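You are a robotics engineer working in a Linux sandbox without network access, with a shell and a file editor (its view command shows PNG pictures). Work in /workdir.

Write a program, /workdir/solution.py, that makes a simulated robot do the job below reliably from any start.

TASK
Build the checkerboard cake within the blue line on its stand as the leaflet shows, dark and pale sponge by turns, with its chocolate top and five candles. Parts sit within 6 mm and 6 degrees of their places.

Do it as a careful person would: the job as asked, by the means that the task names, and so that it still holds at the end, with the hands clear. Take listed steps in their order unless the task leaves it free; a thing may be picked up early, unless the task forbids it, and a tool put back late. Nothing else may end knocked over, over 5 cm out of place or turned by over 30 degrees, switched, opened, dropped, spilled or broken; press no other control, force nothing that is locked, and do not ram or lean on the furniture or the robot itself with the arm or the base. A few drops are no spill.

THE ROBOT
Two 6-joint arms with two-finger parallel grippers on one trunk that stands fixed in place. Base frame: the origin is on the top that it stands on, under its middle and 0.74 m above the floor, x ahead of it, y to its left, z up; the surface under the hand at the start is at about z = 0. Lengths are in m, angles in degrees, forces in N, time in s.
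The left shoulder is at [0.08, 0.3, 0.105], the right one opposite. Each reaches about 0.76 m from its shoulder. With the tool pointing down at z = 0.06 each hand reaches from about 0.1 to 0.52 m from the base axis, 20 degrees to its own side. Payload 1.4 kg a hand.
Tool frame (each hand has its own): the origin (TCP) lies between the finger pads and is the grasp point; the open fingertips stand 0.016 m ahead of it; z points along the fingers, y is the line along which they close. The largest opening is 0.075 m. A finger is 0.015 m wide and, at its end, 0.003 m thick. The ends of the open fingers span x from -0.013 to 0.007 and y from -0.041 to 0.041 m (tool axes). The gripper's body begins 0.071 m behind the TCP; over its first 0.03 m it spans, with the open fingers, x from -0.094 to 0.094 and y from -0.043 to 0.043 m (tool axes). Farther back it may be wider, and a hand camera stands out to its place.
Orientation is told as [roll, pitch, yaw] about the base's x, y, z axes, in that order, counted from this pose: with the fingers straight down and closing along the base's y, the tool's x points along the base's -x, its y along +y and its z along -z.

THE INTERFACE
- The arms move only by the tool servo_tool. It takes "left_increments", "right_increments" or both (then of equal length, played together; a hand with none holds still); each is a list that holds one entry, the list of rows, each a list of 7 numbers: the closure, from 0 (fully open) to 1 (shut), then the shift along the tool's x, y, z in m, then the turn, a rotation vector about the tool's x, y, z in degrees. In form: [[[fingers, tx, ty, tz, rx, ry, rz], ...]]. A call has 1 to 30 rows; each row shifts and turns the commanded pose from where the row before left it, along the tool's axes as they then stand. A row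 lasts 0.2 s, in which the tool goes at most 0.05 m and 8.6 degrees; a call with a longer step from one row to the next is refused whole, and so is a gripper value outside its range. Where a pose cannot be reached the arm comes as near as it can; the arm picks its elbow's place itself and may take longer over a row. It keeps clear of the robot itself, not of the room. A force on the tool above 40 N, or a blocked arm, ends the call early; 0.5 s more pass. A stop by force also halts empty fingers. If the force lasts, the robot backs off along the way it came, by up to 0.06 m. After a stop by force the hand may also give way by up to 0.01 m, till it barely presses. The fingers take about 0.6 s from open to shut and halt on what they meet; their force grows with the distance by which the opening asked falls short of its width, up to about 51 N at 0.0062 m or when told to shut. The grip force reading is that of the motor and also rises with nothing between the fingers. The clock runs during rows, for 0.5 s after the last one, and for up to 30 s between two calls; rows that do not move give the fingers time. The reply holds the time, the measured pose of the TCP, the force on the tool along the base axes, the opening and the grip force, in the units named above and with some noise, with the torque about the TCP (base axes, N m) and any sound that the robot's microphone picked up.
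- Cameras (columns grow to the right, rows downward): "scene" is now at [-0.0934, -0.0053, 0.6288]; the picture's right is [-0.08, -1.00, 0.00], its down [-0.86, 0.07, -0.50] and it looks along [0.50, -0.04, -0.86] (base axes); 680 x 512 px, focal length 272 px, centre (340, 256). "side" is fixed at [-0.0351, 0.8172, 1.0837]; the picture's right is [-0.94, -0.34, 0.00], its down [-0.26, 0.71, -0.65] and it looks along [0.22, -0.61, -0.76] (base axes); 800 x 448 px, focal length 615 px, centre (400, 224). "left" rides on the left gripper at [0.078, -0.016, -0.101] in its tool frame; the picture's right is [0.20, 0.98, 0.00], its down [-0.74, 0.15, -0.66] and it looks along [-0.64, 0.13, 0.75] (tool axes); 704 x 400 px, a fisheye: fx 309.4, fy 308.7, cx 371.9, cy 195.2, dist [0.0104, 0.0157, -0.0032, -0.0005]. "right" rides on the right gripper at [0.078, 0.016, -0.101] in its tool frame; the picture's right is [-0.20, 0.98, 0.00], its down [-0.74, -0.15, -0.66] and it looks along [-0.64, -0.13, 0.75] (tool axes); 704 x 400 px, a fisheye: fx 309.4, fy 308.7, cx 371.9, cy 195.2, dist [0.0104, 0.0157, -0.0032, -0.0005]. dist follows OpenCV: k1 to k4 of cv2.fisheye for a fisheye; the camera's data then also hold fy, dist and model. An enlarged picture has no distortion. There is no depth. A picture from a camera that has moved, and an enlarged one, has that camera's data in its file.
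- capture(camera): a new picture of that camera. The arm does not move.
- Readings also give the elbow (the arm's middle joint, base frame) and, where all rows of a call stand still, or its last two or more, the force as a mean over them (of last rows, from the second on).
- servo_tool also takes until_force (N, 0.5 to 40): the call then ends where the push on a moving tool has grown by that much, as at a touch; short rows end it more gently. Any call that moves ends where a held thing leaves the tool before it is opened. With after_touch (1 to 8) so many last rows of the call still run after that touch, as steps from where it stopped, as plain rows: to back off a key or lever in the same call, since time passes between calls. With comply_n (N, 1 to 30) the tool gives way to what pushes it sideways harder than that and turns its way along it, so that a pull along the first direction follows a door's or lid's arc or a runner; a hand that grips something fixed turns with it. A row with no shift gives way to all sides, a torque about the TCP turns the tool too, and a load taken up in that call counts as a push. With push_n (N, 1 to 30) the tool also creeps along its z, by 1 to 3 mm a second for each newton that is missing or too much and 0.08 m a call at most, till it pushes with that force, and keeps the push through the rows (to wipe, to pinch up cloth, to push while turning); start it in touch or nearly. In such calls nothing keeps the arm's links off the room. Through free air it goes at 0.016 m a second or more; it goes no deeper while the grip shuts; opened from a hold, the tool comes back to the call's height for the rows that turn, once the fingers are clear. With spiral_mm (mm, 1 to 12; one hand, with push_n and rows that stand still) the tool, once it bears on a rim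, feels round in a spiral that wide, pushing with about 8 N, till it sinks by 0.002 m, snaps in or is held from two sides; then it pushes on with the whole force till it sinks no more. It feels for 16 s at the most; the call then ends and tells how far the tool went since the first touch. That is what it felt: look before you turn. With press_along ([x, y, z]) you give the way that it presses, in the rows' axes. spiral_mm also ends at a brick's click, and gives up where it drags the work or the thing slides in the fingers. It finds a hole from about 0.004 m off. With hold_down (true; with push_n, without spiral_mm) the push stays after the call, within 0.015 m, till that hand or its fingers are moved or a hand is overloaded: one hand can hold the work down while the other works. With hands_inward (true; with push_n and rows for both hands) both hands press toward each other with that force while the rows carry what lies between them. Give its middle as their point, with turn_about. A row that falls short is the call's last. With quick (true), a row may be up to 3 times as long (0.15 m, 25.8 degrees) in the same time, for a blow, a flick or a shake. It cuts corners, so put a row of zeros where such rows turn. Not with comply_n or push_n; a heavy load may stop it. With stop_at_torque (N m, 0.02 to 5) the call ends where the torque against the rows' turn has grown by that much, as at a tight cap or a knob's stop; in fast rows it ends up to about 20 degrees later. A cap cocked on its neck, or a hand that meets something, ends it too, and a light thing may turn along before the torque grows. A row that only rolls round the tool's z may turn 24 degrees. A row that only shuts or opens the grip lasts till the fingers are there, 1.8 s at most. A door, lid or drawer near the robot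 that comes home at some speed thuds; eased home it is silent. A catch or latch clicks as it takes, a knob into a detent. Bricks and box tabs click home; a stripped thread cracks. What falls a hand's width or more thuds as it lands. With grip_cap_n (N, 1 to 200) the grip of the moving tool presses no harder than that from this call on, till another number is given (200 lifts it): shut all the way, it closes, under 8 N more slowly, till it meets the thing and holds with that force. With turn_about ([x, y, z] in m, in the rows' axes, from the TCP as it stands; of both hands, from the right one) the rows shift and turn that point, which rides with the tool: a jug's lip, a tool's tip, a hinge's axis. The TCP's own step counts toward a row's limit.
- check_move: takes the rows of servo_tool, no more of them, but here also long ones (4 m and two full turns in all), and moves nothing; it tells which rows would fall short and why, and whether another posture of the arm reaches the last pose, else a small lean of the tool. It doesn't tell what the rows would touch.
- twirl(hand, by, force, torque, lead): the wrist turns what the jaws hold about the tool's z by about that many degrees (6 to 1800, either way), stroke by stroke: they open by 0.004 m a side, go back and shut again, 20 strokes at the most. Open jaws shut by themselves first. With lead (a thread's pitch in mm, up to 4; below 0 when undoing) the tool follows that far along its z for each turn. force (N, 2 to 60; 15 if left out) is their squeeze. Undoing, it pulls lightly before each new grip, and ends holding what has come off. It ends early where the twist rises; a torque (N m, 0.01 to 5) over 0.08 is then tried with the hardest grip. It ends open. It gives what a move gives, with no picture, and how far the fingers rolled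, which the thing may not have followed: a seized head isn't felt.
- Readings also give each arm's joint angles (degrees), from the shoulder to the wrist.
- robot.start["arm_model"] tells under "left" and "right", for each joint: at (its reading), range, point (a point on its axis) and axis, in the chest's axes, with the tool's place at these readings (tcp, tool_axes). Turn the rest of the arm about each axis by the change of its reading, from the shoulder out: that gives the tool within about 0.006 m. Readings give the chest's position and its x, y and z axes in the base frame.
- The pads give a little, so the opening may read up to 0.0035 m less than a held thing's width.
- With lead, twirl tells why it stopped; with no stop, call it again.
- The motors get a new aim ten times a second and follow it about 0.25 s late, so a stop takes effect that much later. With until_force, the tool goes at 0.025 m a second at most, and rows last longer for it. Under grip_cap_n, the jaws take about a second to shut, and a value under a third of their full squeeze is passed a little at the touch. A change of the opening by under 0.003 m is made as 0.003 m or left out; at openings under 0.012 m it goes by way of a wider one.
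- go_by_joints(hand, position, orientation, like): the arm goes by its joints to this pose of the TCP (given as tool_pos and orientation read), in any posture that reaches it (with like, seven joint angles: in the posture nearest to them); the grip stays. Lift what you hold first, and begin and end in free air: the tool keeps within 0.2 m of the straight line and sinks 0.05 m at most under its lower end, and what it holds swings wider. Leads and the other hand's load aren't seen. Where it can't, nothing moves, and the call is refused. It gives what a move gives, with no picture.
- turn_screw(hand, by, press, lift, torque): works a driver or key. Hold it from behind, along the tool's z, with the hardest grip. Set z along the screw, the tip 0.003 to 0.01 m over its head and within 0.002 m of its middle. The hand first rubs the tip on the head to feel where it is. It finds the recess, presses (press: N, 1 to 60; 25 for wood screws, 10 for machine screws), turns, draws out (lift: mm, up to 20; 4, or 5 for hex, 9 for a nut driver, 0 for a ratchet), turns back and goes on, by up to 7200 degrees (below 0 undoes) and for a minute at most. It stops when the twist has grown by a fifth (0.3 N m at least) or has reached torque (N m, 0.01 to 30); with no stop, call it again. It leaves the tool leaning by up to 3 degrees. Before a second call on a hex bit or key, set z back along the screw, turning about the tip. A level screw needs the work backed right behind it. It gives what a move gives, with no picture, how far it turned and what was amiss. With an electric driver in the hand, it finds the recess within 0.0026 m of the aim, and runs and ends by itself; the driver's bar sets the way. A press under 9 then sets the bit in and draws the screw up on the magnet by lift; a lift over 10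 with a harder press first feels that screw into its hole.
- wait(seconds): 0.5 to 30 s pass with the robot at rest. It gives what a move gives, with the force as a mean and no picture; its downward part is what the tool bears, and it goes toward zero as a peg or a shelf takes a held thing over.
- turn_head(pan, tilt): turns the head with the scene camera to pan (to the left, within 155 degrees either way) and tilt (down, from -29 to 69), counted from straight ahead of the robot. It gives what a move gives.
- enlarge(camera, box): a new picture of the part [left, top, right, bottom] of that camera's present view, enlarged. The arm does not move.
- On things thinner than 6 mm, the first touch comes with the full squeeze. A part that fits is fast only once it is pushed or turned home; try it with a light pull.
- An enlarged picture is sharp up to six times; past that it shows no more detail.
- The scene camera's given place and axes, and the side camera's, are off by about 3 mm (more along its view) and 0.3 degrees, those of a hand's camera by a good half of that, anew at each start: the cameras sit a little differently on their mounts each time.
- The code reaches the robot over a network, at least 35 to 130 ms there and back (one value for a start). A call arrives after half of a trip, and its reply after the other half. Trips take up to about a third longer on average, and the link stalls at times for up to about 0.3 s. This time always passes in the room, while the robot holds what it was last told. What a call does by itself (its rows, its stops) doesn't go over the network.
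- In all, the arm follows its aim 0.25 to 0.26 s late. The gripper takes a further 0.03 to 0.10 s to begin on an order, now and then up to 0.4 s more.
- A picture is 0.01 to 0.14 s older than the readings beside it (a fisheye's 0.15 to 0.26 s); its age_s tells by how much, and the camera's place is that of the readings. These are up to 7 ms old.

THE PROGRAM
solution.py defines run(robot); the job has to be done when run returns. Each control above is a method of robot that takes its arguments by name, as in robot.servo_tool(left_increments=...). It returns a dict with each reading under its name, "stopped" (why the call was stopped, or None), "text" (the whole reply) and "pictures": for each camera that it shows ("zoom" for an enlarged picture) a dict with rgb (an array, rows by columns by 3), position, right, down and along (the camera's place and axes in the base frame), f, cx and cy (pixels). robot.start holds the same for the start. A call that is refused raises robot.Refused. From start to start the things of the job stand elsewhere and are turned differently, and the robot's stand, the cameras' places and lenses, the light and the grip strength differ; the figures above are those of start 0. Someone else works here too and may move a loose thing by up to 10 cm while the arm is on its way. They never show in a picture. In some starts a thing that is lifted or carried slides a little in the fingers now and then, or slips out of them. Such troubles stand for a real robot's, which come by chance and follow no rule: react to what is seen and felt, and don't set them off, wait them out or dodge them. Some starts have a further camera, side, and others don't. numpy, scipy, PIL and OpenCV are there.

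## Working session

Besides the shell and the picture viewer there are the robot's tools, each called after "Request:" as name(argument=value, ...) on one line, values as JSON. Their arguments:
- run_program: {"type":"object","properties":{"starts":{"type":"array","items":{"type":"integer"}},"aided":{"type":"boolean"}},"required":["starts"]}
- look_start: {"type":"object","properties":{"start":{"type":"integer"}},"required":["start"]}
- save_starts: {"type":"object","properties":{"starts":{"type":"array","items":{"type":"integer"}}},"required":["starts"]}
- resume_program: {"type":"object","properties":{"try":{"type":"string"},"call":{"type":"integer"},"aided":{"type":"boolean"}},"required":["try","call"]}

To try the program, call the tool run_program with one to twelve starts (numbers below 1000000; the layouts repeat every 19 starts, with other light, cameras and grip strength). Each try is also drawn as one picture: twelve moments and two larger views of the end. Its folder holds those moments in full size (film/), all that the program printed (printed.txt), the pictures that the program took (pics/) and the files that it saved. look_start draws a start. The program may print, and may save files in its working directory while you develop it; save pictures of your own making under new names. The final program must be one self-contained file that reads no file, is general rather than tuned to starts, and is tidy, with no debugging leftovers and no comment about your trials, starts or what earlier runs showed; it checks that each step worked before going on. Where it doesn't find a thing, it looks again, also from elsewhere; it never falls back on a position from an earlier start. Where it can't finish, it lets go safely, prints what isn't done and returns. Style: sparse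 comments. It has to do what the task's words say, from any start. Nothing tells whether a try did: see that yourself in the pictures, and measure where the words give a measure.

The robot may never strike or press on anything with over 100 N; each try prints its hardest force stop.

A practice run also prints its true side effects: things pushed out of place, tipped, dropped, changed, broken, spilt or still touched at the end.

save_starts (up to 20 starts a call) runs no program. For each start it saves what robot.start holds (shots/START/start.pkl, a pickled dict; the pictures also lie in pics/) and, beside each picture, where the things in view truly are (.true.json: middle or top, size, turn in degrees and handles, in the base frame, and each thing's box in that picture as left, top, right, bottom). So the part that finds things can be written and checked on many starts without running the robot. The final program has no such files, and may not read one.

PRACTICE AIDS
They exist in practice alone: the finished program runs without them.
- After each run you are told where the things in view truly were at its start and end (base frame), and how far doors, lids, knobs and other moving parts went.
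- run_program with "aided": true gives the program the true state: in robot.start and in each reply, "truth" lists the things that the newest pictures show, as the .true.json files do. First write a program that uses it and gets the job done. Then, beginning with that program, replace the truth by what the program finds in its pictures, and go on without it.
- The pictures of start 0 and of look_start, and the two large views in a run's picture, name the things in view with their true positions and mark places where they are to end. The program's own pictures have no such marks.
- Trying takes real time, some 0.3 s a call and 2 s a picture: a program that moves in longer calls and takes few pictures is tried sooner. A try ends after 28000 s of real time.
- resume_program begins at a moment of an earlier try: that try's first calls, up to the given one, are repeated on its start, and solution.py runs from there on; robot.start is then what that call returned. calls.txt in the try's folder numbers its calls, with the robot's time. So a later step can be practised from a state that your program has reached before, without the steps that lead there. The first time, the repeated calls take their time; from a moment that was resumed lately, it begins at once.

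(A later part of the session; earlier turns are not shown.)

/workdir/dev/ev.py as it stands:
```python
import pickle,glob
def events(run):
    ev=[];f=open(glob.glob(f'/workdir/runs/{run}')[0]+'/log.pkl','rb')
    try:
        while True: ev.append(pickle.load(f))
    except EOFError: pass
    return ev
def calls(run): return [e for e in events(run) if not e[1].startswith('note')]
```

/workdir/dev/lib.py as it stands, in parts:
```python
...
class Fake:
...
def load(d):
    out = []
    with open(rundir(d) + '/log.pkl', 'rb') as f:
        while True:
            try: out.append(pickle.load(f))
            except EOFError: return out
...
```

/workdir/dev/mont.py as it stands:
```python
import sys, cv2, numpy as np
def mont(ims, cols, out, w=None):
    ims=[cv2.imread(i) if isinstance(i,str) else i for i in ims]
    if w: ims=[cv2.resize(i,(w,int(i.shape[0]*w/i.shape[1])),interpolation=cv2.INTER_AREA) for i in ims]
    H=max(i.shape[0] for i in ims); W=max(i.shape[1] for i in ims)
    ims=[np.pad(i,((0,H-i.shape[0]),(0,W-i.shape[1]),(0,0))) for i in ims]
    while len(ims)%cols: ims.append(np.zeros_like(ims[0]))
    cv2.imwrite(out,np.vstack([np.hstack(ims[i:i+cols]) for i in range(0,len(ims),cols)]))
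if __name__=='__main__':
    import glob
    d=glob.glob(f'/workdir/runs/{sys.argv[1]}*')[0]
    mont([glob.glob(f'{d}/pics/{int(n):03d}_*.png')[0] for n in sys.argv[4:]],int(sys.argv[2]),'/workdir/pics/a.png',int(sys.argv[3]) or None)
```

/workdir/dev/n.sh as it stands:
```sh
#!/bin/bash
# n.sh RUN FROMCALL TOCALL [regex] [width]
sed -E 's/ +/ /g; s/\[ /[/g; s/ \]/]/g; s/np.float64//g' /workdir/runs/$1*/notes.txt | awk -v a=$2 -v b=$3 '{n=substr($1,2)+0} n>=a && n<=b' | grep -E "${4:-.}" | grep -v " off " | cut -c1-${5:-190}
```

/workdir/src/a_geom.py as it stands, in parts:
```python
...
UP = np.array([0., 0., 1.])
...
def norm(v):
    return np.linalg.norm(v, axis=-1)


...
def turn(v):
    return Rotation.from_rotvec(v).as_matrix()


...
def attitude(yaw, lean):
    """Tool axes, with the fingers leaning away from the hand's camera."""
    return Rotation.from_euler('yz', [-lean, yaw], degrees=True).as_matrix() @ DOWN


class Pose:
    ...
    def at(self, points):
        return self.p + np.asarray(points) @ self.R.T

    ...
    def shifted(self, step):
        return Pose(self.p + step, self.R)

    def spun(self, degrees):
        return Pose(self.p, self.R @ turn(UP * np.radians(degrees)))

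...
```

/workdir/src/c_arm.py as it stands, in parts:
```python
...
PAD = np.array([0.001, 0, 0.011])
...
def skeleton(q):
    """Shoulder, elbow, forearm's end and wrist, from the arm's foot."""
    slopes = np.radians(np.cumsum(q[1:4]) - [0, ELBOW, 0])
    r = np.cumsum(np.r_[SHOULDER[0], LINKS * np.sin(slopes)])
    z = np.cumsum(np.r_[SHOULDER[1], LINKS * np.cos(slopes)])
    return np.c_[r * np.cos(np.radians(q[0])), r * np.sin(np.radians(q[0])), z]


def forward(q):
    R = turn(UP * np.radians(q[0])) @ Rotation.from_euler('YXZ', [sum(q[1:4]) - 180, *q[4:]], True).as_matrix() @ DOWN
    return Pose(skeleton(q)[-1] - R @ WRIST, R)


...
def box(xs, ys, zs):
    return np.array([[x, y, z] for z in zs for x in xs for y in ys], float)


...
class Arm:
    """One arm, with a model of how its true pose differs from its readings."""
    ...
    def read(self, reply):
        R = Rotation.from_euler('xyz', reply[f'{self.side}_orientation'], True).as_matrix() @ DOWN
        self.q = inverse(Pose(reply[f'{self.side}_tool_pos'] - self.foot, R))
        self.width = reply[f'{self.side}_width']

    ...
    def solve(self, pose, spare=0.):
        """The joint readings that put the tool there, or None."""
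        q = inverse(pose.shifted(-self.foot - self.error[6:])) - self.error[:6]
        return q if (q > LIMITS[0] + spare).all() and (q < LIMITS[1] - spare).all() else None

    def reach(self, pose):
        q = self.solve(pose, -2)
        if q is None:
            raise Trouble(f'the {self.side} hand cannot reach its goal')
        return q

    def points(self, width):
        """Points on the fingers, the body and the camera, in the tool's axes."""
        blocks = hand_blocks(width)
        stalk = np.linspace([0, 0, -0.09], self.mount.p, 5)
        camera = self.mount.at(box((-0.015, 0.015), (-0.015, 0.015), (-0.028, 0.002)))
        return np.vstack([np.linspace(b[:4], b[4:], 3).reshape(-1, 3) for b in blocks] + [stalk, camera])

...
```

```bash
cd /workdir/dev; cat > t25.py <<'E'
from lib import *
from scipy.optimize import minimize, differential_evolution
D=sum((pickle.load(open(f,'rb')) for f in glob.glob('../runs/028*/reach.pkl')),[])
print([ (d[0].round(),d[1]['text'][36:90]) for d in D if 'joint' in d[1]['text'] and 'row 2 (row 2' in d[1]['text']][:5])
D=[(q,'body' in r['text']) for q,r in D if 'every' in r['text'] or "row 2 (row 2: the arm would meet" in r['text']]
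Q=np.array([d[0] for d in D]); Y=np.array([d[1] for d in D]); print(len(Y),Y.sum())
arm=Arm(Fake(1),'right')
P=[forward(q*[0,1,1,1,1,1]) for q in Q]; Rm=np.array([p.R for p in P]); Pm=np.array([p.p for p in P])
S=np.array([skeleton(q*[0,1,1,1,1,1]) for q in Q])
def seg(X,a,b):
    t=np.clip(((X-a)*(b-a)).sum(-1)/((b-a)**2).sum(-1),0,1); return norm(X-a-t[...,None]*(b-a))
def world(L): return Pm[:,None]+np.einsum('nij,kj->nki',Rm,L)
def score(g,name):
    o=np.argsort(g); err=[(Y[o[:k]]==0).sum()+(Y[o[k:]]==1).sum() for k in range(len(g))]; k=np.argmin(err)
    print(name,'best thr %.4f err %d'%(g[o[k]],err[k]),'safe thr %.4f loses %d'%(g[Y].max(),(g[~Y]<g[Y].max()).sum()))
L=arm.points(0.015); X=world(L)
for top in (0.1,0.12,0.15): score(seg(X,0*UP,top*UP+[0.01,0,0]).min(1),'pts vs post %.2f'%top)
def gap(x):
    body=box((x[0],x[1]),(-x[2],x[2]),(x[3],x[4])); body=np.linspace(body[:4],body[4:],3).reshape(-1,3)
    body=np.vstack([body,body*[1,0,1],(body+body[np.arange(12)^2])/2])
    a=np.array([0,0,0.]); b=np.array([x[5],0,x[6]])
    g1=seg(world(body),a,b).min(1)-x[7]
    g2=seg(world(x[None,8:11]),a,b).min(1)-x[11]
    g3=seg(world(x[None,8:11]),S[:,0,None],S[:,1,None]).min(1)-x[12]
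    return np.minimum(np.minimum(g1,g2),g3)
def loss(x): g=gap(x)*np.where(Y,1,-1); return np.log1p(np.exp(np.clip(g/0.002,-30,30))).sum()
r=differential_evolution(loss,[(-.11,-.05),(-.02,.03),(.02,.06),(-.18,-.09),(-.09,-.04),(0,.03),(.06,.16),(.02,.09),(.05,.11),(-.02,.04),(-.15,-.08),(.02,.1),(.02,.1)],maxiter=80,popsize=10,seed=0)
print(r.x*1e3,r.fun); score(gap(r.x),'fit')
E
timeout 550 python3 t25.py
```

```text
[]
678 264
pts vs post 0.10 best thr 0.0610 err 62 safe thr 0.0834 loses 165
pts vs post 0.12 best thr 0.0545 err 68 safe thr 0.0846 loses 190
pts vs post 0.15 best thr 0.0464 err 82 safe thr 0.0839 loses 189
[ -83.38  -11.11   34.6  -180.    -51.38   30.     73.26   64.81   77.73   20.08 -109.75   55.19   63.7 ] 58.90129304269995
fit best thr -0.0028 err 27 safe thr 0.0051 loses 47
```

```bash
cd /workdir/dev; cat > t26.py <<'E'
exec(open('t25.py').read().split("L=arm.points")[0])
L=np.vstack([arm.points(0.015)[-25:]])
print(L.round(3))
for name,LL in (('pts',arm.points(0.015)),('body+cam',np.vstack([box((-.085,-.01),(-.035,0,.035),(-.05,-.1,-.15)),[[.078,.02,-.11]]])),
   ('body+cam2',np.vstack([box((-.085,-.01),(-.035,0,.035),(-.05,-.1,-.15)),[[.07,.02,-.11]]]))):
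  X=world(LL)
  for c in ([.02,0,.08],[.03,0,.075],[.02,0,.09],[.02,0,.105]):
    c=np.array(c)
    score(norm(X-c).min(1),name+' sphere %s'%c)
    score(seg(X,0*UP,c).min(1),name+' caps')
    score(np.minimum(seg(X,0*UP,c).min(1),seg(X,S[:,0,None],S[:,1,None]).min(1)+.0),name+' caps+upper')
E
python3 t26.py | tail -38
```

```text
 [ 0.09  0.03 -0.09]
 [ 0.06  0.03 -0.11]]
pts sphere [0.02 0.   0.08] best thr 0.0587 err 69 safe thr 0.0812 loses 179
pts caps best thr 0.0587 err 69 safe thr 0.0812 loses 179
pts caps+upper best thr 0.0483 err 73 safe thr 0.0753 loses 185
pts sphere [0.03 0.   0.07] best thr 0.0523 err 83 safe thr 0.0778 loses 207
pts caps best thr 0.0523 err 83 safe thr 0.0778 loses 207
pts caps+upper best thr 0.0471 err 66 safe thr 0.0692 loses 178
pts sphere [0.02 0.   0.09] best thr 0.0526 err 63 safe thr 0.0761 loses 151
pts caps best thr 0.0526 err 63 safe thr 0.0761 loses 153
pts caps+upper best thr 0.0483 err 73 safe thr 0.0753 loses 186
pts sphere [0.02 0.   0.1 ] best thr 0.0502 err 62 safe thr 0.0769 loses 172
pts caps best thr 0.0496 err 57 safe thr 0.0756 loses 167
pts caps+upper best thr 0.0492 err 75 safe thr 0.0756 loses 184
body+cam sphere [0.02 0.   0.08] best thr 0.0756 err 63 safe thr 0.1050 loses 236
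body+cam caps best thr 0.0756 err 63 safe thr 0.1050 loses 236
body+cam caps+upper best thr 0.0647 err 38 safe thr 0.0795 loses 120
body+cam sphere [0.03 0.   0.07] best thr 0.0694 err 83 safe thr 0.1032 loses 268
body+cam caps best thr 0.0694 err 83 safe thr 0.1032 loses 268
body+cam caps+upper best thr 0.0625 err 33 safe thr 0.0751 loses 107
body+cam sphere [0.02 0.   0.09] best thr 0.0754 err 54 safe thr 0.0976 loses 206
body+cam caps best thr 0.0750 err 54 safe thr 0.0976 loses 206
body+cam caps+upper best thr 0.0645 err 39 safe thr 0.0795 loses 119
body+cam sphere [0.02 0.   0.1 ] best thr 0.0686 err 55 safe thr 0.0850 loses 121
body+cam caps best thr 0.0713 err 52 safe thr 0.0850 loses 124
body+cam caps+upper best thr 0.0645 err 41 safe thr 0.0795 loses 114
body+cam2 sphere [0.02 0.   0.08] best thr 0.0760 err 68 safe thr 0.1064 loses 236
body+cam2 caps best thr 0.0760 err 68 safe thr 0.1064 loses 236
body+cam2 caps+upper best thr 0.0645 err 42 safe thr 0.0795 loses 104
body+cam2 sphere [0.03 0.   0.07] best thr 0.0697 err 92 safe thr 0.1032 loses 260
body+cam2 caps best thr 0.0697 err 92 safe thr 0.1032 loses 260
body+cam2 caps+upper best thr 0.0625 err 37 safe thr 0.0751 loses 93
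body+cam2 sphere [0.02 0.   0.09] best thr 0.0719 err 55 safe thr 0.0984 loses 202
body+cam2 caps best thr 0.0719 err 55 safe thr 0.0984 loses 202
body+cam2 caps+upper best thr 0.0645 err 42 safe thr 0.0795 loses 103
body+cam2 sphere [0.02 0.   0.1 ] best thr 0.0704 err 54 safe thr 0.0862 loses 125
body+cam2 caps best thr 0.0704 err 53 safe thr 0.0862 loses 127
body+cam2 caps+upper best thr 0.0645 err 46 safe thr 0.0795 loses 98
```

```bash
cd /workdir/dev; cat > t27.py <<'E'
from lib import *
arm=Arm(Fake(1),'right'); left=Arm(Fake(1),'left')
B=np.vstack([box((-.085,-.01),(-.035,0,.035),(-.05,-.1,-.15)),[[.07,.02,-.11]]])
def seg(X,a,b):
    t=np.clip(((X-a)*(b-a)).sum(-1)/((b-a)**2).sum(-1),0,1); return norm(X-a-t[...,None]*(b-a))
def clear(q):
    X=forward(q).at(B); S=skeleton(q); return min(seg(X,0*UP,S[0]).min(),seg(X,S[0],S[1]).min())-.0645
for p,t in (([.15,-.3,0.],0),([.169,-.298,.007],9),([.183,-.316,.009],12),([.206,-.309,.013],17),([.217,-.297,.014],0),([.19,-.362,.009],12)):
    pose=Pose(p,turn(np.radians([0,-t,0]))); print(p,t)
    for name,leans,sides,off in (('now',range(0,48,4),[0],[0]),('neg',range(-24,48,4),[0],[0]),('side10',range(-8,48,4),[-10,10],[0]),('side20',range(-8,48,4),[-20,20],[0]),('wall',range(0,48,4),[0],[-.036,.036])):
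      for a in (arm,left):
        best=(-1,)
        for l in leans:
            for s in sides:
                for o in off:
                    g=Pose([0,o,.0105],attitude(0,l)@turn(np.radians([s,0,0])))*Pose(-PAD)
                    for spin in range(0,360,12):
                        tool=pose.spun(spin)*g; q=a.solve(tool,3); q2=a.solve(tool.shifted(.04*pose.axis),1.5)
                        if q is not None and q2 is not None: best=max(best,(round(min(clear(q),clear(q2))*1e3,1),l,s,o,q.round().tolist()))
        if best[0]>-1 or a is arm: print('   ',a.side,name,best)
E
python3 t27.py
```

```text
[0.15, -0.3, 0.0] 0
    right now (np.float64(2.2), 0, 0, 0, [-12.0, -30.0, 150.0, 60.0, 0.0, -24.0])
    left now (np.float64(245.5), 44, 0, 0, [-81.0, 49.0, 68.0, 19.0, -2.0, -2.0])
    right neg (np.float64(16.0), -24, 0, 0, [-27.0, -2.0, 142.0, 63.0, 8.0, -19.0])
    left neg (np.float64(245.5), 44, 0, 0, [-81.0, 49.0, 68.0, 19.0, -2.0, -2.0])
    right side10 (np.float64(14.2), -8, 10, 0, [-5.0, -15.0, 144.0, 62.0, -5.0, -30.0])
    left side10 (np.float64(247.7), 44, -10, 0, [-82.0, 48.0, 70.0, 17.0, 0.0, -10.0])
    right side20 (np.float64(23.6), -8, 20, 0, [9.0, -8.0, 142.0, 64.0, -12.0, -33.0])
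    left side20 (np.float64(254.1), 44, -20, 0, [-83.0, 46.0, 75.0, 11.0, 2.0, -17.0])
    right wall (np.float64(16.6), 0, 0, 0.036, [6.0, -25.0, 148.0, 57.0, 0.0, -30.0])
    left wall (np.float64(245.7), 44, 0, -0.036, [-85.0, 49.0, 68.0, 19.0, 1.0, 1.0])
[0.169, -0.298, 0.007] 9
    right now (np.float64(3.2), 0, 0, 0, [-12.0, -38.0, 151.0, 58.0, 2.0, -24.0])
    left now (np.float64(247.9), 44, 0, 0, [-82.0, 48.0, 70.0, 17.0, 5.0, -8.0])
    right neg (np.float64(17.7), -24, 0, 0, [-27.0, -9.0, 142.0, 62.0, 12.0, -18.0])
    left neg (np.float64(247.9), 44, 0, 0, [-82.0, 48.0, 70.0, 17.0, 5.0, -8.0])
    right side10 (np.float64(15.4), -8, 10, 0, [-5.0, -22.0, 145.0, 60.0, -4.0, -31.0])
    left side10 (np.float64(250.6), 44, -10, 0, [-83.0, 47.0, 72.0, 15.0, 7.0, -16.0])
    right side20 (np.float64(25.1), -8, 20, 0, [10.0, -15.0, 142.0, 62.0, -14.0, -35.0])
    left side20 (np.float64(256.9), 44, -20, 0, [-84.0, 45.0, 77.0, 9.0, 9.0, -24.0])
    right wall (np.float64(18.9), 0, 0, 0.036, [7.0, -33.0, 149.0, 55.0, -1.0, -31.0])
    left wall (np.float64(247.5), 44, 0, -0.036, [-86.0, 48.0, 70.0, 17.0, 8.0, -5.0])
[0.183, -0.316, 0.009] 12
    right now (np.float64(10.7), 0, 0, 0, [-24.0, -37.0, 151.0, 55.0, 5.0, -25.0])
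    left now (np.float64(243.7), 44, 0, 0, [-81.0, 52.0, 61.0, 21.0, 7.0, -10.0])
    right neg (np.float64(25.3), -24, 0, 0, [-38.0, -8.0, 141.0, 61.0, 16.0, -18.0])
    left neg (np.float64(243.7), 44, 0, 0, [-81.0, 52.0, 61.0, 21.0, 7.0, -10.0])
    right side10 (np.float64(23.1), -8, 10, 0, [-17.0, -22.0, 144.0, 58.0, -1.0, -31.0])
    left side10 (np.float64(247.0), 44, -10, 0, [-83.0, 52.0, 64.0, 18.0, 9.0, -18.0])
    right side20 (np.float64(33.2), -8, 20, 0, [-2.0, -16.0, 141.0, 61.0, -12.0, -34.0])
    left side20 (np.float64(254.2), 44, -20, 0, [-84.0, 50.0, 69.0, 11.0, 10.0, -26.0])
    right wall (np.float64(28.2), 0, 0, 0.036, [-5.0, -32.0, 148.0, 53.0, 1.0, -31.0])
    left wall (np.float64(243.7), 44, 0, -0.036, [-85.0, 53.0, 62.0, 20.0, 9.0, -8.0])
[0.206, -0.309, 0.013] 17
    right now (np.float64(18.9), 0, 0, 0, [-19.0, -38.0, 151.0, 51.0, 6.0, -29.0])
    left now (np.float64(247.7), 44, 0, 0, [-80.0, 51.0, 65.0, 17.0, 9.0, -15.0])
    right neg (np.float64(34.2), -24, 0, 0, [-35.0, -10.0, 141.0, 58.0, 19.0, -21.0])
    left neg (np.float64(247.7), 44, 0, 0, [-80.0, 51.0, 65.0, 17.0, 9.0, -15.0])
    right side10 (np.float64(32.6), -8, 10, 0, [-14.0, -23.0, 143.0, 55.0, 0.0, -34.0])
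    left side10 (np.float64(250.7), 44, -10, 0, [-82.0, 50.0, 67.0, 14.0, 11.0, -23.0])
    right side20 (np.float64(43.5), -8, 20, 0, [0.0, -16.0, 139.0, 58.0, -12.0, -37.0])
    left side20 (np.float64(257.2), 44, -20, 0, [-82.0, 48.0, 73.0, 7.0, 13.0, -31.0])
    right wall (np.float64(39.7), 0, 0, 0.036, [-2.0, -33.0, 147.0, 49.0, 1.0, -34.0])
    left wall (np.float64(247.4), 44, 0, -0.036, [-84.0, 51.0, 66.0, 16.0, 12.0, -12.0])
[0.217, -0.297, 0.014] 0
    right now (np.float64(58.4), 0, 0, 0, [-9.0, -15.0, 138.0, 57.0, 0.0, -39.0])
    left now (np.float64(238.1), 44, 0, 0, [-76.0, 51.0, 60.0, 25.0, 3.0, 3.0])
    right neg (np.float64(75.3), -24, 0, 0, [-19.0, 8.0, 127.0, 67.0, 11.0, -27.0])
    left neg (np.float64(238.1), 44, 0, 0, [-76.0, 51.0, 60.0, 25.0, 3.0, 3.0])
    right side10 (np.float64(72.6), -8, 10, 0, [-3.0, -1.0, 129.0, 64.0, -4.0, -33.0])
    left side10 (np.float64(240.6), 44, -10, 0, [-77.0, 51.0, 62.0, 23.0, 5.0, -5.0])
    right side20 (np.float64(82.3), -8, 20, 0, [3.0, 6.0, 125.0, 68.0, -11.0, -39.0])
    left side20 (np.float64(247.8), 44, 20, 0, [-74.0, 48.0, 69.0, 16.0, -2.0, 18.0])
    right wall (np.float64(83.4), 0, 0, 0.036, [2.0, -9.0, 134.0, 55.0, 0.0, -38.0])
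    left wall (np.float64(238.9), 44, 0, 0.036, [-72.0, 51.0, 61.0, 24.0, -0.0, -0.0])
[0.19, -0.362, 0.009] 12
    right now (np.float64(29.5), 0, 0, 0, [-45.0, -28.0, 148.0, 52.0, 8.0, -28.0])
    right neg (np.float64(43.1), -24, 0, 0, [-58.0, -1.0, 138.0, 60.0, 20.0, -21.0])
    right side10 (np.float64(42.6), -8, 10, 0, [-40.0, -14.0, 140.0, 57.0, 3.0, -31.0])
    right side20 (np.float64(52.0), -8, 20, 0, [-27.0, -9.0, 136.0, 60.0, -7.0, -33.0])
    left side20 (np.float64(230.7), 44, 20, 0, [-81.0, 64.0, 42.0, 24.0, 12.0, 14.0])
    right wall (np.float64(48.8), 0, 0, 0.036, [-34.0, -24.0, 144.0, 50.0, 7.0, -38.0])
```

```bash
cd /workdir/dev; cat > moved.py <<'E'
from ev import *
import sys,numpy as np
for run in sys.argv[1:]:
  for d in sorted(glob.glob('/workdir/runs/'+run)):
    C=calls(d.split('/')[-1]); last={}
    for e in C:
        T=e[3].get('truth')
        if not T: continue
        T=T['things'] if isinstance(T,dict) else T
        for t in T:
            if t['name']=='cake stand':
                c=np.array(t['centre'])
                if 's' in last and np.linalg.norm(c-last['s'][1])>.003: print(d[-11:],'stand',last['s'],'->',e[0],c)
                last['s']=(e[0],c)
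E
python3 moved.py '027*' '026*'; cd ..; dev/n.sh 027_start2 0 90 "stand|PLAN|locate|held|slid|grip|TROUBLE|cake|calib" 230
```

```text
/027_start2 stand (46, array([ 0.416, -0.23 ,  0.034])) -> 47 [ 0.353 -0.165  0.034]
/027_start9 stand (43, array([ 0.417, -0.12 ,  0.034])) -> 44 [ 0.373 -0.054  0.034]
c4 p5 stand 0.96 144.63 [420.1 -228. 47.8]
c6 p6 cake 1.0 150.0 [5.8 -2.4 -5.8] [0. -0.1] [0.5 0.2 0.6] | true [416. -230. 34.] t0 miss [4.5 1.8 -5.8]
c16 p10 [47s cpu 7] PLAN dark large ring right 1.01 lean 12.0 None
c18 p11 learn stand 0.93 112.69 [6.9 0.9 1.8] [-2.2 -0.7]
c20 p12 learn stand 0.9 117.45 [-1.5 0.5 0.5] [-0.5 -0.2]
c28 p16 calibrated right [0.9 0.1 -1.2 4.1 -0.3 -0.9 7.8 -0.3 0.4]
c30 p17 locate dark large ring 0.98 136.0 [2. 1.3 1.7] [0.5 -0.2] [0.1 0.1 0.2] | true [451. -35. 27.] t0 miss [-1.7 4.8 1.7]
c32 p18 locate dark large ring 0.97 128.58 [-0.4 1. 0.3] [0.5 -0.3] [0.1 0.1 0.1] | true [451. -35. 27.] t0 miss [-2.1 5.8 2.]
c37 p19 locate dark large ring 0.98 124.0 [0.4 0.2 -0.6] [0.5 -0.3] [0.1 0.1 0.1] | true [451. -35. 27.] t0 miss [-1.6 6. 1.3]
c39 p19 gripped 19.8 6.9
c41 p20 slid? 0.89 100.0 [((0.93), 103), ((0.4), 49), ((0.16), 21), ((0.08), 8), ((0.13), 7), ((0.1), 4)]
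c41 p20 held 0.89 100.0 [-7.2 -3.2 0.7] [0.9 1.6] [0.4 0.2 0.4] 19.8 0.83 | true [460. -36. 44.] t1 miss [-4.4 6.3 2.2]
c41 p20 slid [-6.3 -2.8 4.4]
c41 p20 TROUBLE the dark large ring has slid in the fingers
c43 p21 held 0.88 98.0 [-0.1 -0.1 0.4] [1.8 0.9] [0.4 0.2 0.4] 19.5 0.83 | true [449. -39. 36.] t1 miss [-3.7 5.7 2.9]
c49 p22 stand 0.0 0.0 [409.1 -237.2 50.7]
c49 p22 stand 1.0 149.55 [357. -163.7 48.1]
c51 p23 cake 1.0 150.0 [3.9 -1.1 -5.9] [-0. -0.1] [0.4 0.1 0.6] | true [353. -165. 34.] t0 miss [3.5 1.6 -5.9]
c71 p30 [284s cpu 25] PLAN dark large ring right 0.18 lean 16.0 None
c73 p31 locate dark large ring 0.98 123.0 [0.1 1.6 1.7] [0.4 -0.3] [0.1 0.1 0.1] | true [447. -39. 27.] t0 miss [-1.3 3.9 1.7]
c76 p32 locate dark large ring 0.98 117.0 [-0.6 1.1 0.3] [0.4 -0.3] [0.1 0.1 0.1] | true [447. -39. 27.] t0 miss [-1.9 4.9 2.]
c81 p33 locate dark large ring 0.96 106.01 [0.7 0. -0.7] [0.5 -0.3] [0.1 0.1 0.1] | true [447. -39. 27.] t0 miss [-1.3 5. 1.3]
c84 p33 gripped 20.5 5.5
c86 p34 slid? 0.14 14.0 [((0.17), 18), ((0.28), 33), ((0.09), 10), ((0.03), 3), ((0.14), 4), ((0.24), 3)]
c86 p34 held 0.28 33.24 [-8.3 -3.3 13.3] [-2.4 -0.9] [0.9 0.8 1.9] 20.5 0.84 | true [454. -42. 42.] t12 miss [-0.7 5.1 -8.4]
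c86 p34 TROUBLE the dark large ring is not seen in the hand
c86 p34 TROUBLE there is no place to put the dark large ring down
c86 p34 TROUBLE there is no place to put the dark large ring down
```

```bash
cd /workdir; dev/n.sh 027_start9 0 75 "stand|PLAN|locate|held|slid|grip|TROUBLE|cake|calib" 200;  dev/n.sh 027_start9 165 260 "stand|PLAN|held|slid|grip|TROUBLE|cake|calib|seat|down|error|TEXT|cross" 200
```

```text
c4 p5 stand 0.94 140.28 [414.2 -122.3 57.9]
c6 p6 cake 1.0 142.33 [-3.7 0.4 3.7] [0. 0.] [0.5 0.1 0.6] | true [417. -120. 34.] t0 miss [-3.1 -2.5 3.7]
c16 p10 [48s cpu 8] PLAN dark large ring right 1.8 lean 20.0 None
c18 p11 learn stand 0.86 102.77 [-4.4 -3.8 -4.8] [2.5 0.5]
c20 p12 learn stand 0.86 112.41 [1.5 -1.9 -0.2] [1. 0.2]
c28 p16 calibrated right [0.2 0.4 -1.4 -1.2 -0.5 1.4 -9.1 -1.3 0.2]
c28 p16 TROUBLE the right hand cannot reach its goal
c31 p17 stand 0.93 139.99 [414.3 -122.5 57.9]
c33 p18 cake 1.0 138.74 [-3.8 0.7 3.7] [0. 0.] [0.5 0.1 0.6] | true [417. -120. 34.] t0 miss [-3.2 -2.5 3.7]
c43 p22 [138s cpu 19] PLAN dark large ring right 0.95 lean 20.0 None
c45 p23 locate dark large ring 0.81 118.0 [-0.9 1.2 1.6] [0.1 0.] [0.2 0.1 0.2] | true [452. 75. 27.] t0 miss [1.8 -2.1 1.6]
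c47 p24 locate dark large ring 0.76 101.3 [0.2 0.4 0.1] [0.1 0.] [0.2 0.2 0.1] | true [452. 75. 27.] t0 miss [2.1 -1.8 1.7]
c52 p25 locate dark large ring 0.71 91.2 [-1.1 0.8 -0.4] [0.2 0.] [0.2 0.3 0.1] | true [452. 75. 27.] t0 miss [1. -1. 1.3]
c52 p25 TROUBLE the fingers are not around the dark large ring
c56 p26 stand 0.01 1.16 [414.1 -129.6 48.9]
c56 p26 stand 0.94 141.37 [369.9 -56.4 58.]
c58 p27 cake 1.0 150.0 [-3. -0.2 3.9] [0. 0.] [0.4 0.1 0.6] | true [373. -54. 34.] t0 miss [-3.1 -2.9 3.9]
c165 p64 slid? 0.7 46.58 [((0.71), 47), ((0.71), 47), ((0.7), 46), ((0.57), 39), ((0.64), 47), ((0.4), 27), ((0.63), 36)]
c165 p64 held 0.7 46.58 [0.1 -0. -0.] [1. 0.8] [0.4 0.2 0.5] 38.7 0.84 | true [373. -54. 98.] t1 miss [1.3 -1.1 1.7]
c165 p64 cake 0.87 111.69 [-0.4 0.6 -0.1] [0.8 0.6] [0.1 0.1 0.2] | true [373. -54. 34.] t0 miss [1. -1.7 1.1]
c165 p64 error [-0.2 -0.5 1.1] 0.27 | true rel [0. -1. 31.] t1
c167 p65 held 0.6 41.66 [0.1 -0.2 -0.] [0.9 0.4] [0.4 0.2 0.3] 38.7 0.84 | true [371. -54. 80.] t1 miss [2.6 -2.2 1.2]
c167 p65 cake 0.91 124.23 [1. -0.5 -0.1] [0.5 0.3] [0.1 0.1 0.1] | true [373. -54. 34.] t0 miss [2.1 -2.1 1.1]
c167 p65 down [-1.4 -0.7 -2.7] 0.44 16.29 | true rel [-1. 0. 13.] t1
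c171 p66 cake 0.96 146.15 [0.6 -1.9 -0.9] [0.3 0.2] [0.1 0.1 0.2] | true [373. -54. 34.] t0 miss [2.8 -3.9 0.2]
c171 p66 seat 0.83 48.79 [-0.1 0. 1.1] 1.22 [100. 100. 100.] | true [372. -54. 67.] t0 miss [4.1 -3.7 1.3]
c171 p66 [628s cpu 39] PLAN pale large ring left 1.2 lean 16.0 None
c184 p72 calibrated left [-0.5 0.6 -1. 1.5 0. -2.3 3.8 -2.6 0.2]
c192 p75 gripped 20.5 4.5
c194 p76 slid? 0.98 124.0 [((0.98), 124), ((0.33), 44), ((0.18), 23), ((0.06), 7), ((0.11), 6), ((0.15), 6)]
c194 p76 held 0.98 124.0 [-3. 2.6 0.5] [1.2 -0.7] [0.4 0.2 0.3] 20.5 0.84 | true [292. 243. 53.] t1 miss [4. -2.4 1.4]
c194 p76 slid [-3.1 1. -0.]
c195 p76 TEXT stopped in row 5 (left hand): the held thing left the tool; the commanded pose is now the measured one []
c195 p76 TROUBLE the left arm was stopped: stopped in row 5 (left hand): the held thing left the tool; the commanded pose is now the measured one
c197 p77 slid? 0.17 24.04 [((0.29), 43), ((0.19), 28), ((0.13), 17), ((0.08), 5), ((0.19), 7), ((0.02), 1)]
c197 p77 held 0.29 43.0 [7.6 -6.1 10.1] [7.7 1.5] [1.5 1.8 1.5] 0.0 0.88 | true [297. 227. 27.] t0 miss [-9.2 7.1 17.]
c203 p78 stand 0.92 218.8 [370.1 -56.8 57.9]
c205 p79 cake 0.92 218.0 [-3.7 0.3 4.4] [0.1 -0.] [0.4 0.1 0.4] | true [373. -54. 34.] t0 miss [-3.5 -2.8 4.4]
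c205 p79 seat 0.0 0.0 [0. 0. 0.] 0.0 [23.1] | true [298. 213. 27.] t0 miss [74.9 -270.2 66.]
c225 p86 [794s cpu 54] PLAN pale large ring left 0.14 lean 16.0 None
c233 p89 gripped 20.3 7.2
c235 p90 slid? 0.97 115.0 [((0.96), 114), ((0.33), 40), ((0.16), 19), ((0.07), 6), ((0.11), 6), ((0.15), 6)]
c235 p90 held 0.97 115.0 [-5.7 1.6 1.9] [1.6 0.6] [0.4 0.2 0.3] 20.0 0.82 | true [301. 213. 54.] t1 miss [5.7 -1.8 1.]
c235 p90 slid [-6.5 1.8 1.]
c237 p91 held 0.93 95.78 [-0.4 0.4 0.3] [1.2 -0.1] [0.4 0.2 0.4] 20.0 0.82 | true [374. -47. 109.] t2 miss [1. -5.1 2.3]
c237 p91 cake 0.86 44.07 [-0.6 -3.8 2.] [0. 0.3] [0.2 0.2 0.4] | true [373. -54. 34.] t0 miss [-0.7 -7.1 2.]
c237 p91 error [2.4 8.6 9.4] 1.22 | true rel [1. 7. 16.] t2
c242 p92 held 0.94 92.0 [0.2 -0.4 -0.6] [-0.9 0.3] [0.4 0.2 0.4] 20.0 0.82 | true [372. -55. 102.] t2 miss [1.3 -5.4 2.9]
c242 p92 cake 0.8 48.62 [0.7 0.5 0.1] [0.1 0.4] [0.2 0.1 0.3] | true [373. -54. 34.] t0 miss [0. -6.6 2.1]
c244 p93 cake 0.84 137.35 [-3.3 3.5 1.8] [-0. 0.1] [0.4 0.1 0.6] | true [373. -54. 34.] t0 miss [-3.2 -3. 3.9]
c244 p93 cross 0.95 122.94 gap [-0.6 -0.4 -0.5] step [-0.4 -0.4 -0.7] parallax 36.32 0.83
c244 p93 error [-0. -0.6 2.2] 1.06 | true rel [-1. -1. 9.] t2
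c246 p94 slid? 0.92 67.04 [((0.92), 69), ((0.48), 16), ((0.55), 10), (0.0, 0), (0.0, 0), (0.0, 0)]
c246 p94 held 0.92 67.04 [1.5 -1.1 -1.2] [-0.6 -0.1] [0.8 0.2 0.8] 20.0 0.83 | true [370. -54. 93.] t0 miss [0.7 -6.4 1.9]
c246 p94 cake 0.87 54.57 [0.3 -0.1 -0.] [0.1 0.4] [0.2 0.1 0.5] | true [373. -54. 34.] t0 miss [0.4 -6.7 2.1]
c246 p94 down [-3. -0.4 0.1] 0.87 -1.0 | true rel [-3. 0. 0.] t0
c250 p95 cake 0.63 49.46 [-1.4 0.5 -0.6] [0. 0.] [0.2 0.2 1.2] | true [373. -54. 34.] t0 miss [-1. -6. 1.5]
c250 p95 seat 0.85 116.82 [-2.6 0. 1.] 0.78 [100.] | true [370. -55. 93.] t0 miss [-0.7 -4.8 2.4]
c250 p95 TROUBLE the pale large ring has not stayed in its place
```

```bash
cd /workdir; for s in 3 7 8 17; do echo "== $s"; a=$(grep -m1 "PLAN dark top" runs/027_start$s/notes.txt | cut -d' ' -f1 | tr -d c); b=$(grep -m1 "PLAN candle" runs/027_start$s/notes.txt | cut -d' ' -f1 | tr -d c); dev/n.sh 027_start$s $a ${b:-9999} "PLAN|TROUBLE| error| down|cross|seat|stray|TEXT|grip" 175 | head -24; done
```

```text
== 3
c331 p124 seat 0.81 47.0 [-0.1 -0. 1.2] 2.53 [100. 100. 100.] | true [416. -60. 119.] t0 miss [2.8 2.7 2.4]
c331 p124 [1201s cpu 36] PLAN dark top right 1.69 lean 28.0 None
c339 p127 gripped 32.0 3.5
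c343 p129 error [-1.8 -5.5 8.5] 2.77 | true rel [0. -5. 12.5] t1
c350 p131 cross 0.83 97.74 gap [0.3 0.7 0.2] step [0.6 0.7 -0.1] parallax 45.84 0.84
c350 p131 error [-2. 0.3 -2.1] 1.17 | true rel [-1. 0. 2.5] t0
c352 p132 error [-0.2 -0.8 -0.7] 0.28 | true rel [0. -1. 3.5] t1
c354 p133 down [1.1 -0.2 4.] 1.41 -1.0 | true rel [2. 0. 0.5] t1
c356 p134 down [1.4 -0.1 4.] 1.26 -1.0 | true rel [2. 0. 0.5] t1
c358 p135 down [1.8 0.8 3.1] 0.93 -1.0 | true rel [2. 0. -0.5] t0
c362 p136 seat 0.82 147.57 [3. 2. -0.1] 2.99 [] | true [417. -57. 144.] t0 miss [4.1 4.2 1.1]
c362 p136 TROUBLE the dark top has not stayed in its place
c367 p138 seat 0.83 170.42 [3.4 1.1 -0.5] 3.13 [] | true [417. -57. 144.] t0 miss [4.1 2. -0.5]
c367 p138 stray? 0.8 163.83 [5.7 0.8 -2.6] 0.19 | true [417. -57. 144.] t0 miss [6.3 1.8 -2.6]
c369 p139 [1369s cpu 39] PLAN dark top right 0.83 lean 24.0 None
c378 p142 gripped 33.3 2.8
c382 p144 error [-3.9 -2.7 8.8] 1.63 | true rel [-3. -3. 13.5] t0
c388 p146 cross 0.82 81.97 gap [0.3 -0.1 0.4] step [0.3 -0.1 0.3] parallax 27.24 0.85
c388 p146 error [-0. -1.8 -0.5] 0.92 | true rel [0. -2. 3.5] t1
c391 p147 error [0.2 -1.6 -0.6] 0.36 | true rel [0. -1. 4.5] t1
c393 p148 error [-0.4 -0.2 -0.8] 0.28 | true rel [0. 0. 3.5] t2
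c395 p149 down [0.3 -0.4 3.5] 1.63 -1.0 | true rel [1. 0. 0.5] t0
c397 p150 down [0.2 -0.4 3.6] 1.59 -1.0 | true rel [1. 0. 0.5] t0
c399 p151 down [0.3 -0.3 3.6] 1.61 -1.0 | true rel [1. 0. 0.5] t0
== 7
c290 p112 seat 0.86 49.0 [-0.1 -0. 1.] 2.51 [100. 100. 100.] | true [417. -120. 119.] t0 miss [7. -5.5 0.7]
c290 p112 [1079s cpu 30] PLAN dark top right 0.62 lean 20.0 None
c298 p115 gripped 34.2 2.1
c302 p117 error [1.2 -5.3 9.7] 1.81 | true rel [2. -5. 14.5] t1
c309 p119 cross 0.85 114.23 gap [0.4 0.1 0.4] step [0.4 0.1 0.3] parallax 38.72 0.88
c309 p119 error [0.2 -0.5 -0.6] 1.23 | true rel [1. 0. 3.5] t1
c311 p120 down [1.8 0. 2.9] 1.07 -1.0 | true rel [1. 0. 0.5] t0
c315 p121 seat 0.85 152.8 [3. 0.4 0.3] 1.16 [] | true [418. -120. 144.] t0 miss [8.2 -6.2 -0.3]
c315 p121 TROUBLE the dark top has not stayed in its place
c320 p123 seat 0.8 162.9 [3.7 -0.8 0.2] 1.61 [] | true [418. -120. 144.] t0 miss [7.1 -8.6 0.2]
c320 p123 stray? 0.8 164.11 [3.3 -0.7 0.6] 0.13 | true [418. -120. 144.] t0 miss [6.7 -8.6 0.6]
c322 p124 [1190s cpu 34] PLAN dark top right 1.0 lean 20.0 None
c333 p127 gripped 30.7 6.5
c337 p129 error [-5.7 -3.3 9.2] 1.64 | true rel [-3. -8. 14.5] t1
c344 p131 cross 0.79 65.05 gap [0. -0. 0.] step [0. -0. 0.] parallax 21.53 0.8
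c344 p131 error [0. 0.3 -0.2] 0.28 | true rel [2. -4. 5.5] t1
c346 p132 down [-0. -0.3 2.4] 0.46 -1.0 | true rel [2. -5. 0.5] t0
c350 p133 seat 0.78 137.33 [3.9 -3.7 -0.6] 0.59 [] | true [419. -125. 144.] t0 miss [8.4 -6.7 -0.7]
c350 p133 TROUBLE the dark top has not stayed in its place
c355 p135 seat 0.79 162.22 [4.5 -5.4 -0.5] 0.4 [] | true [419. -125. 144.] t0 miss [6.9 -8.3 -0.5]
c355 p135 stray? 0.78 159.75 [6.8 -5.9 -2.7] 0.39 | true [419. -125. 144.] t0 miss [9.2 -8.8 -2.7]
c357 p136 [1327s cpu 37] PLAN dark top right 1.0 lean 20.0 None
c366 p139 gripped 31.9 3.8
c370 p141 error [-3.4 -4.6 10.9] 1.48 | true rel [-1. -8. 15.5] t1
== 8
c322 p125 seat 0.74 43.0 [-0.1 0. 0.8] 1.99 [100. 100. 100.] | true [414. -190. 119.] t0 miss [1.6 1.1 0.4]
c322 p125 [1188s cpu 41] PLAN dark top right 0.24 lean 16.0 None
c331 p128 gripped 35.3 2.9
c334 p129 TEXT stopped in row 18 (right hand): the held thing left the tool; the commanded pose is now the measured one ['heard: thud']
c334 p129 TROUBLE the right arm was stopped: stopped in row 18 (right hand): the held thing left the tool; the commanded pose is now the measured one
c341 p131 seat 0.11 21.7 [-6.9 3. -0.1] 3.41 [] | true [459. -371. 26.] t0 miss [-50.7 184.9 117.8]
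c343 p132 [1260s cpu 43] PLAN dark top right 0.5 lean 16.0 None
c353 p135 gripped 31.2 5.5
c357 p137 error [0.4 -3.1 11.4] 0.76 | true rel [-2. -2. 16.5] t1
c364 p139 cross 0.84 86.69 gap [-0.3 -0. -0.3] step [-0.3 -0. -0.2] parallax 23.77 0.82
c364 p139 error [0.7 0.2 0.1] 0.46 | true rel [-1. 1. 5.5] t1
c366 p140 down [-2. -0.2 2.2] 0.89 -1.0 | true rel [-4. 1. 0.5] t0
c370 p141 seat 0.82 150.49 [-0.9 0.5 -0.9] 1.61 [] | true [411. -190. 144.] t0 miss [2.4 -0.1 0.5]
c370 p141 [1370s cpu 46] PLAN candle right 1.65 lean 28.0 None
== 17
c256 p102 seat 0.41 23.24 [-0. 0.1 0.7] 0.37 [100. 100. 100.] | true [416. -270. 119.] t0 miss [3.6 0.7 0.2]
c256 p102 [921s cpu 26] PLAN dark top right 0.41 lean 16.0 None
c266 p105 gripped 34.5 1.7
c270 p107 error [-2.3 -3. 5.2] 2.04 | true rel [-1. -5. 10.5] t1
c277 p109 cross 0.85 111.45 gap [0.1 -0.3 0.2] step [-0. -0.2 0.3] parallax 32.11 0.87
c277 p109 error [-0.7 -0.9 -1.6] 0.8 | true rel [1. -3. 3.5] t0
c281 p110 error [-0.3 -0.4 -0.5] 0.39 | true rel [1. -2. 4.5] t1
c283 p111 down [-0.4 -0.8 2.9] 1.02 -1.0 | true rel [1. -3. 0.5] t0
c287 p112 seat 0.83 150.59 [2.7 -2.8 0.7] 0.37 [] | true [418. -273. 144.] t0 miss [4.4 -0.1 -0.3]
c287 p112 TROUBLE the dark top has not stayed in its place
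c292 p114 seat 0.56 112.79 [2.2 -2.5 -0.6] 0.93 [] | true [418. -273. 144.] t0 miss [3.4 -1.4 -0.6]
c292 p114 stray? 0.8 138.47 [12.1 -7.6 -10.2] 0.41 | true [418. -273. 144.] t0 miss [13.1 -6.3 -10.2]
c294 p115 TROUBLE no dark top is within reach
c298 p117 seat 0.55 111.93 [2.2 -2.5 -0.6] 0.93 [] | true [418. -273. 144.] t0 miss [3.5 -1.4 -0.6]
c298 p117 stray? 0.81 140.52 [12.1 -7.5 -10.2] 0.43 | true [418. -273. 144.] t0 miss [13.1 -6.3 -10.2]
c300 p118 TROUBLE no dark top is within reach
c304 p120 seat 0.56 113.63 [2.2 -2.5 -0.7] 0.91 [] | true [418. -273. 144.] t0 miss [3.5 -1.4 -0.7]
c304 p120 stray? 0.8 138.78 [11.9 -7.5 -10.1] 0.45 | true [418. -273. 144.] t0 miss [13. -6.3 -10.1]
c306 p121 TROUBLE no dark top is within reach
```

```bash
cd /workdir/dev; cat replay.py; cat m.py; cat bias.py
```

```text
from m import *
def unpack(t): return Thing(t[0],t[1],Pose(t[2],t[3]))
def fits_of(run):
    L=load(run); n0=0; files=pics(run)
    for e in L:
        if e[1]=='note:fit':
            k=e[2]
            def views(k=k):
                out=[]
                for n,g,p,R,free in k['views']:
                    v=View(loadpic(files[n-1-n0]),g,Pose(p,R)); v.free=np.frombuffer(zlib.decompress(free),np.uint8).reshape(v.free.shape).copy(); out.append(v)
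                return out
            yield k['views'][0][0],views,dict(things=[unpack(t) for t in k['things']],others=[unpack(t) for t in k['others']],shift=k['shift'],tilt=k['tilt'],reaches=k['reaches'],jaws=k['jaws'] and Pose(*k['jaws']),squash=k['squash'])
if __name__=='__main__':
    run,cols,zoom=sys.argv[1],int(sys.argv[2]),float(sys.argv[3]); want=list(map(int,sys.argv[4:])); ims={}
    for n,views,kw in fits_of(run):
        if n in want:
            V=views(); f=Fit(V,**kw); print(n,f.things[0],len(f.things),'q%.2f n%d'%(f.quality,f.count),(f.pose.p-kw['things'][0].pose.p)*1e3)
            sh=[t.put(squashed(kw['jaws'],getattr(f,'squash',1))*t.pose) for t in f.things] if kw['jaws'] else f.things
            for v,i in zip(V,range(9)): ims[n,i]=draw(v,sh,kw['others'],ims.get((n,i)),zoom)
    mont(list(ims.values()),cols,'../pics/a.png')
from lib import *
# m.py RUN cols width k... : k counts the pictures as the notes do
def pic(run,k):
    return pics(run)[k-1]
if __name__=='__main__':
    mont([pic(sys.argv[1],int(k)) for k in sys.argv[4:]],int(sys.argv[2]),'/workdir/pics/a.png',int(sys.argv[3]) or None)
from replay import *
import re
np.set_printoptions(precision=1,suppress=True,floatmode='fixed')
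def vec(s): return np.array([float(x) for x in s.split()])
for pat in sys.argv[2:]:
  for d in sorted(glob.glob(f'/workdir/runs/{pat}*')):
    run=d.split('/')[-1]; J={}
    for e in load(run):
        if e[1]=='note:fit' and e[2]['jaws'] and e[2]['things'][0][0]==sys.argv[1]: J[e[2]['views'][-1][0]]=(Pose(*e[2]['jaws']),Pose(*e[2]['things'][0][2:]),e[2]['views'][0][2])
    on=False; B=[]
    for l in list(open(d+'/notes.txt')):
        if 'PLAN' in l: on=sys.argv[1] in l; name=re.sub(r'.*PLAN ','',l).strip()[:22]; B=[]
        if not on: continue
        m=re.search(r'true \[([^]]*)\] t(\d+) miss \[([^]]*)\]',l); n=int(l.split()[1][1:]) if l[0]=='c' and l.split()[1][0]=='p' else 0
        if ' held ' in l and m: h=(vec(m[1]),vec(m[3]),re.search(r'\] ([\d.]+) ([\d.]+|None) \|',l).groups())
        if ' cake ' in l and m:
            c=(vec(m[1]),vec(m[3]),l.split()[4])
            if n in J: B.append(h[1]-c[1]); jaws,pose,eye=J[n]; cn=c[2]; last=h[0]-c[0]
        if ' seat ' in l and m and B:
            b=np.mean(B[1:],0); ray=unit(pose.p-eye); side=unit((pose.p-jaws.p)*[1,1,0]); est=vec(re.search(r'\[([^]]*)\]',l)[1])
            print(run[:11],name,'n',cn[:4],h[2],'bias',b,'ray %.1f'%(b@ray),'outward %.1f'%(b@side),'fwd %.1f'%(b@unit(-jaws.R[:,0]*[1,1,0])),'| held',last[:2],'final',(vec(m[1])-c[0])[:2],'seat',est[:2]); B=[]
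```

```bash
cd /workdir/dev; python3 replay.py 027_start7 2 1.0 123 119 121 132; python3 -c "
import cv2; print(cv2.imread('../pics/a.png').shape)"
```

```text
119 stand 4 q0.68 n59 [-7.22 -1.4   5.74]
119 dark top 1 q0.82 n110 [ 1.53  0.01 -1.15]
119 dark top 1 q0.85 n114 [ 1.75 -0.53 -1.41]
121 stand 4 q0.64 n55 [ 0.52 -2.16 -1.13]
121 dark top 1 q0.85 n152 [2.96 0.36 0.34]
123 stand 4 q0.57 n175 [-6.14  1.66  5.87]
123 dark top 1 q0.80 n162 [ 3.69 -0.82  0.22]
132 dark top 1 q0.76 n86 [ 0.26  0.18 -0.33]
132 stand 4 q0.77 n55 [ 0.56 -0.51 -0.21]
(1024, 1408, 3)
```

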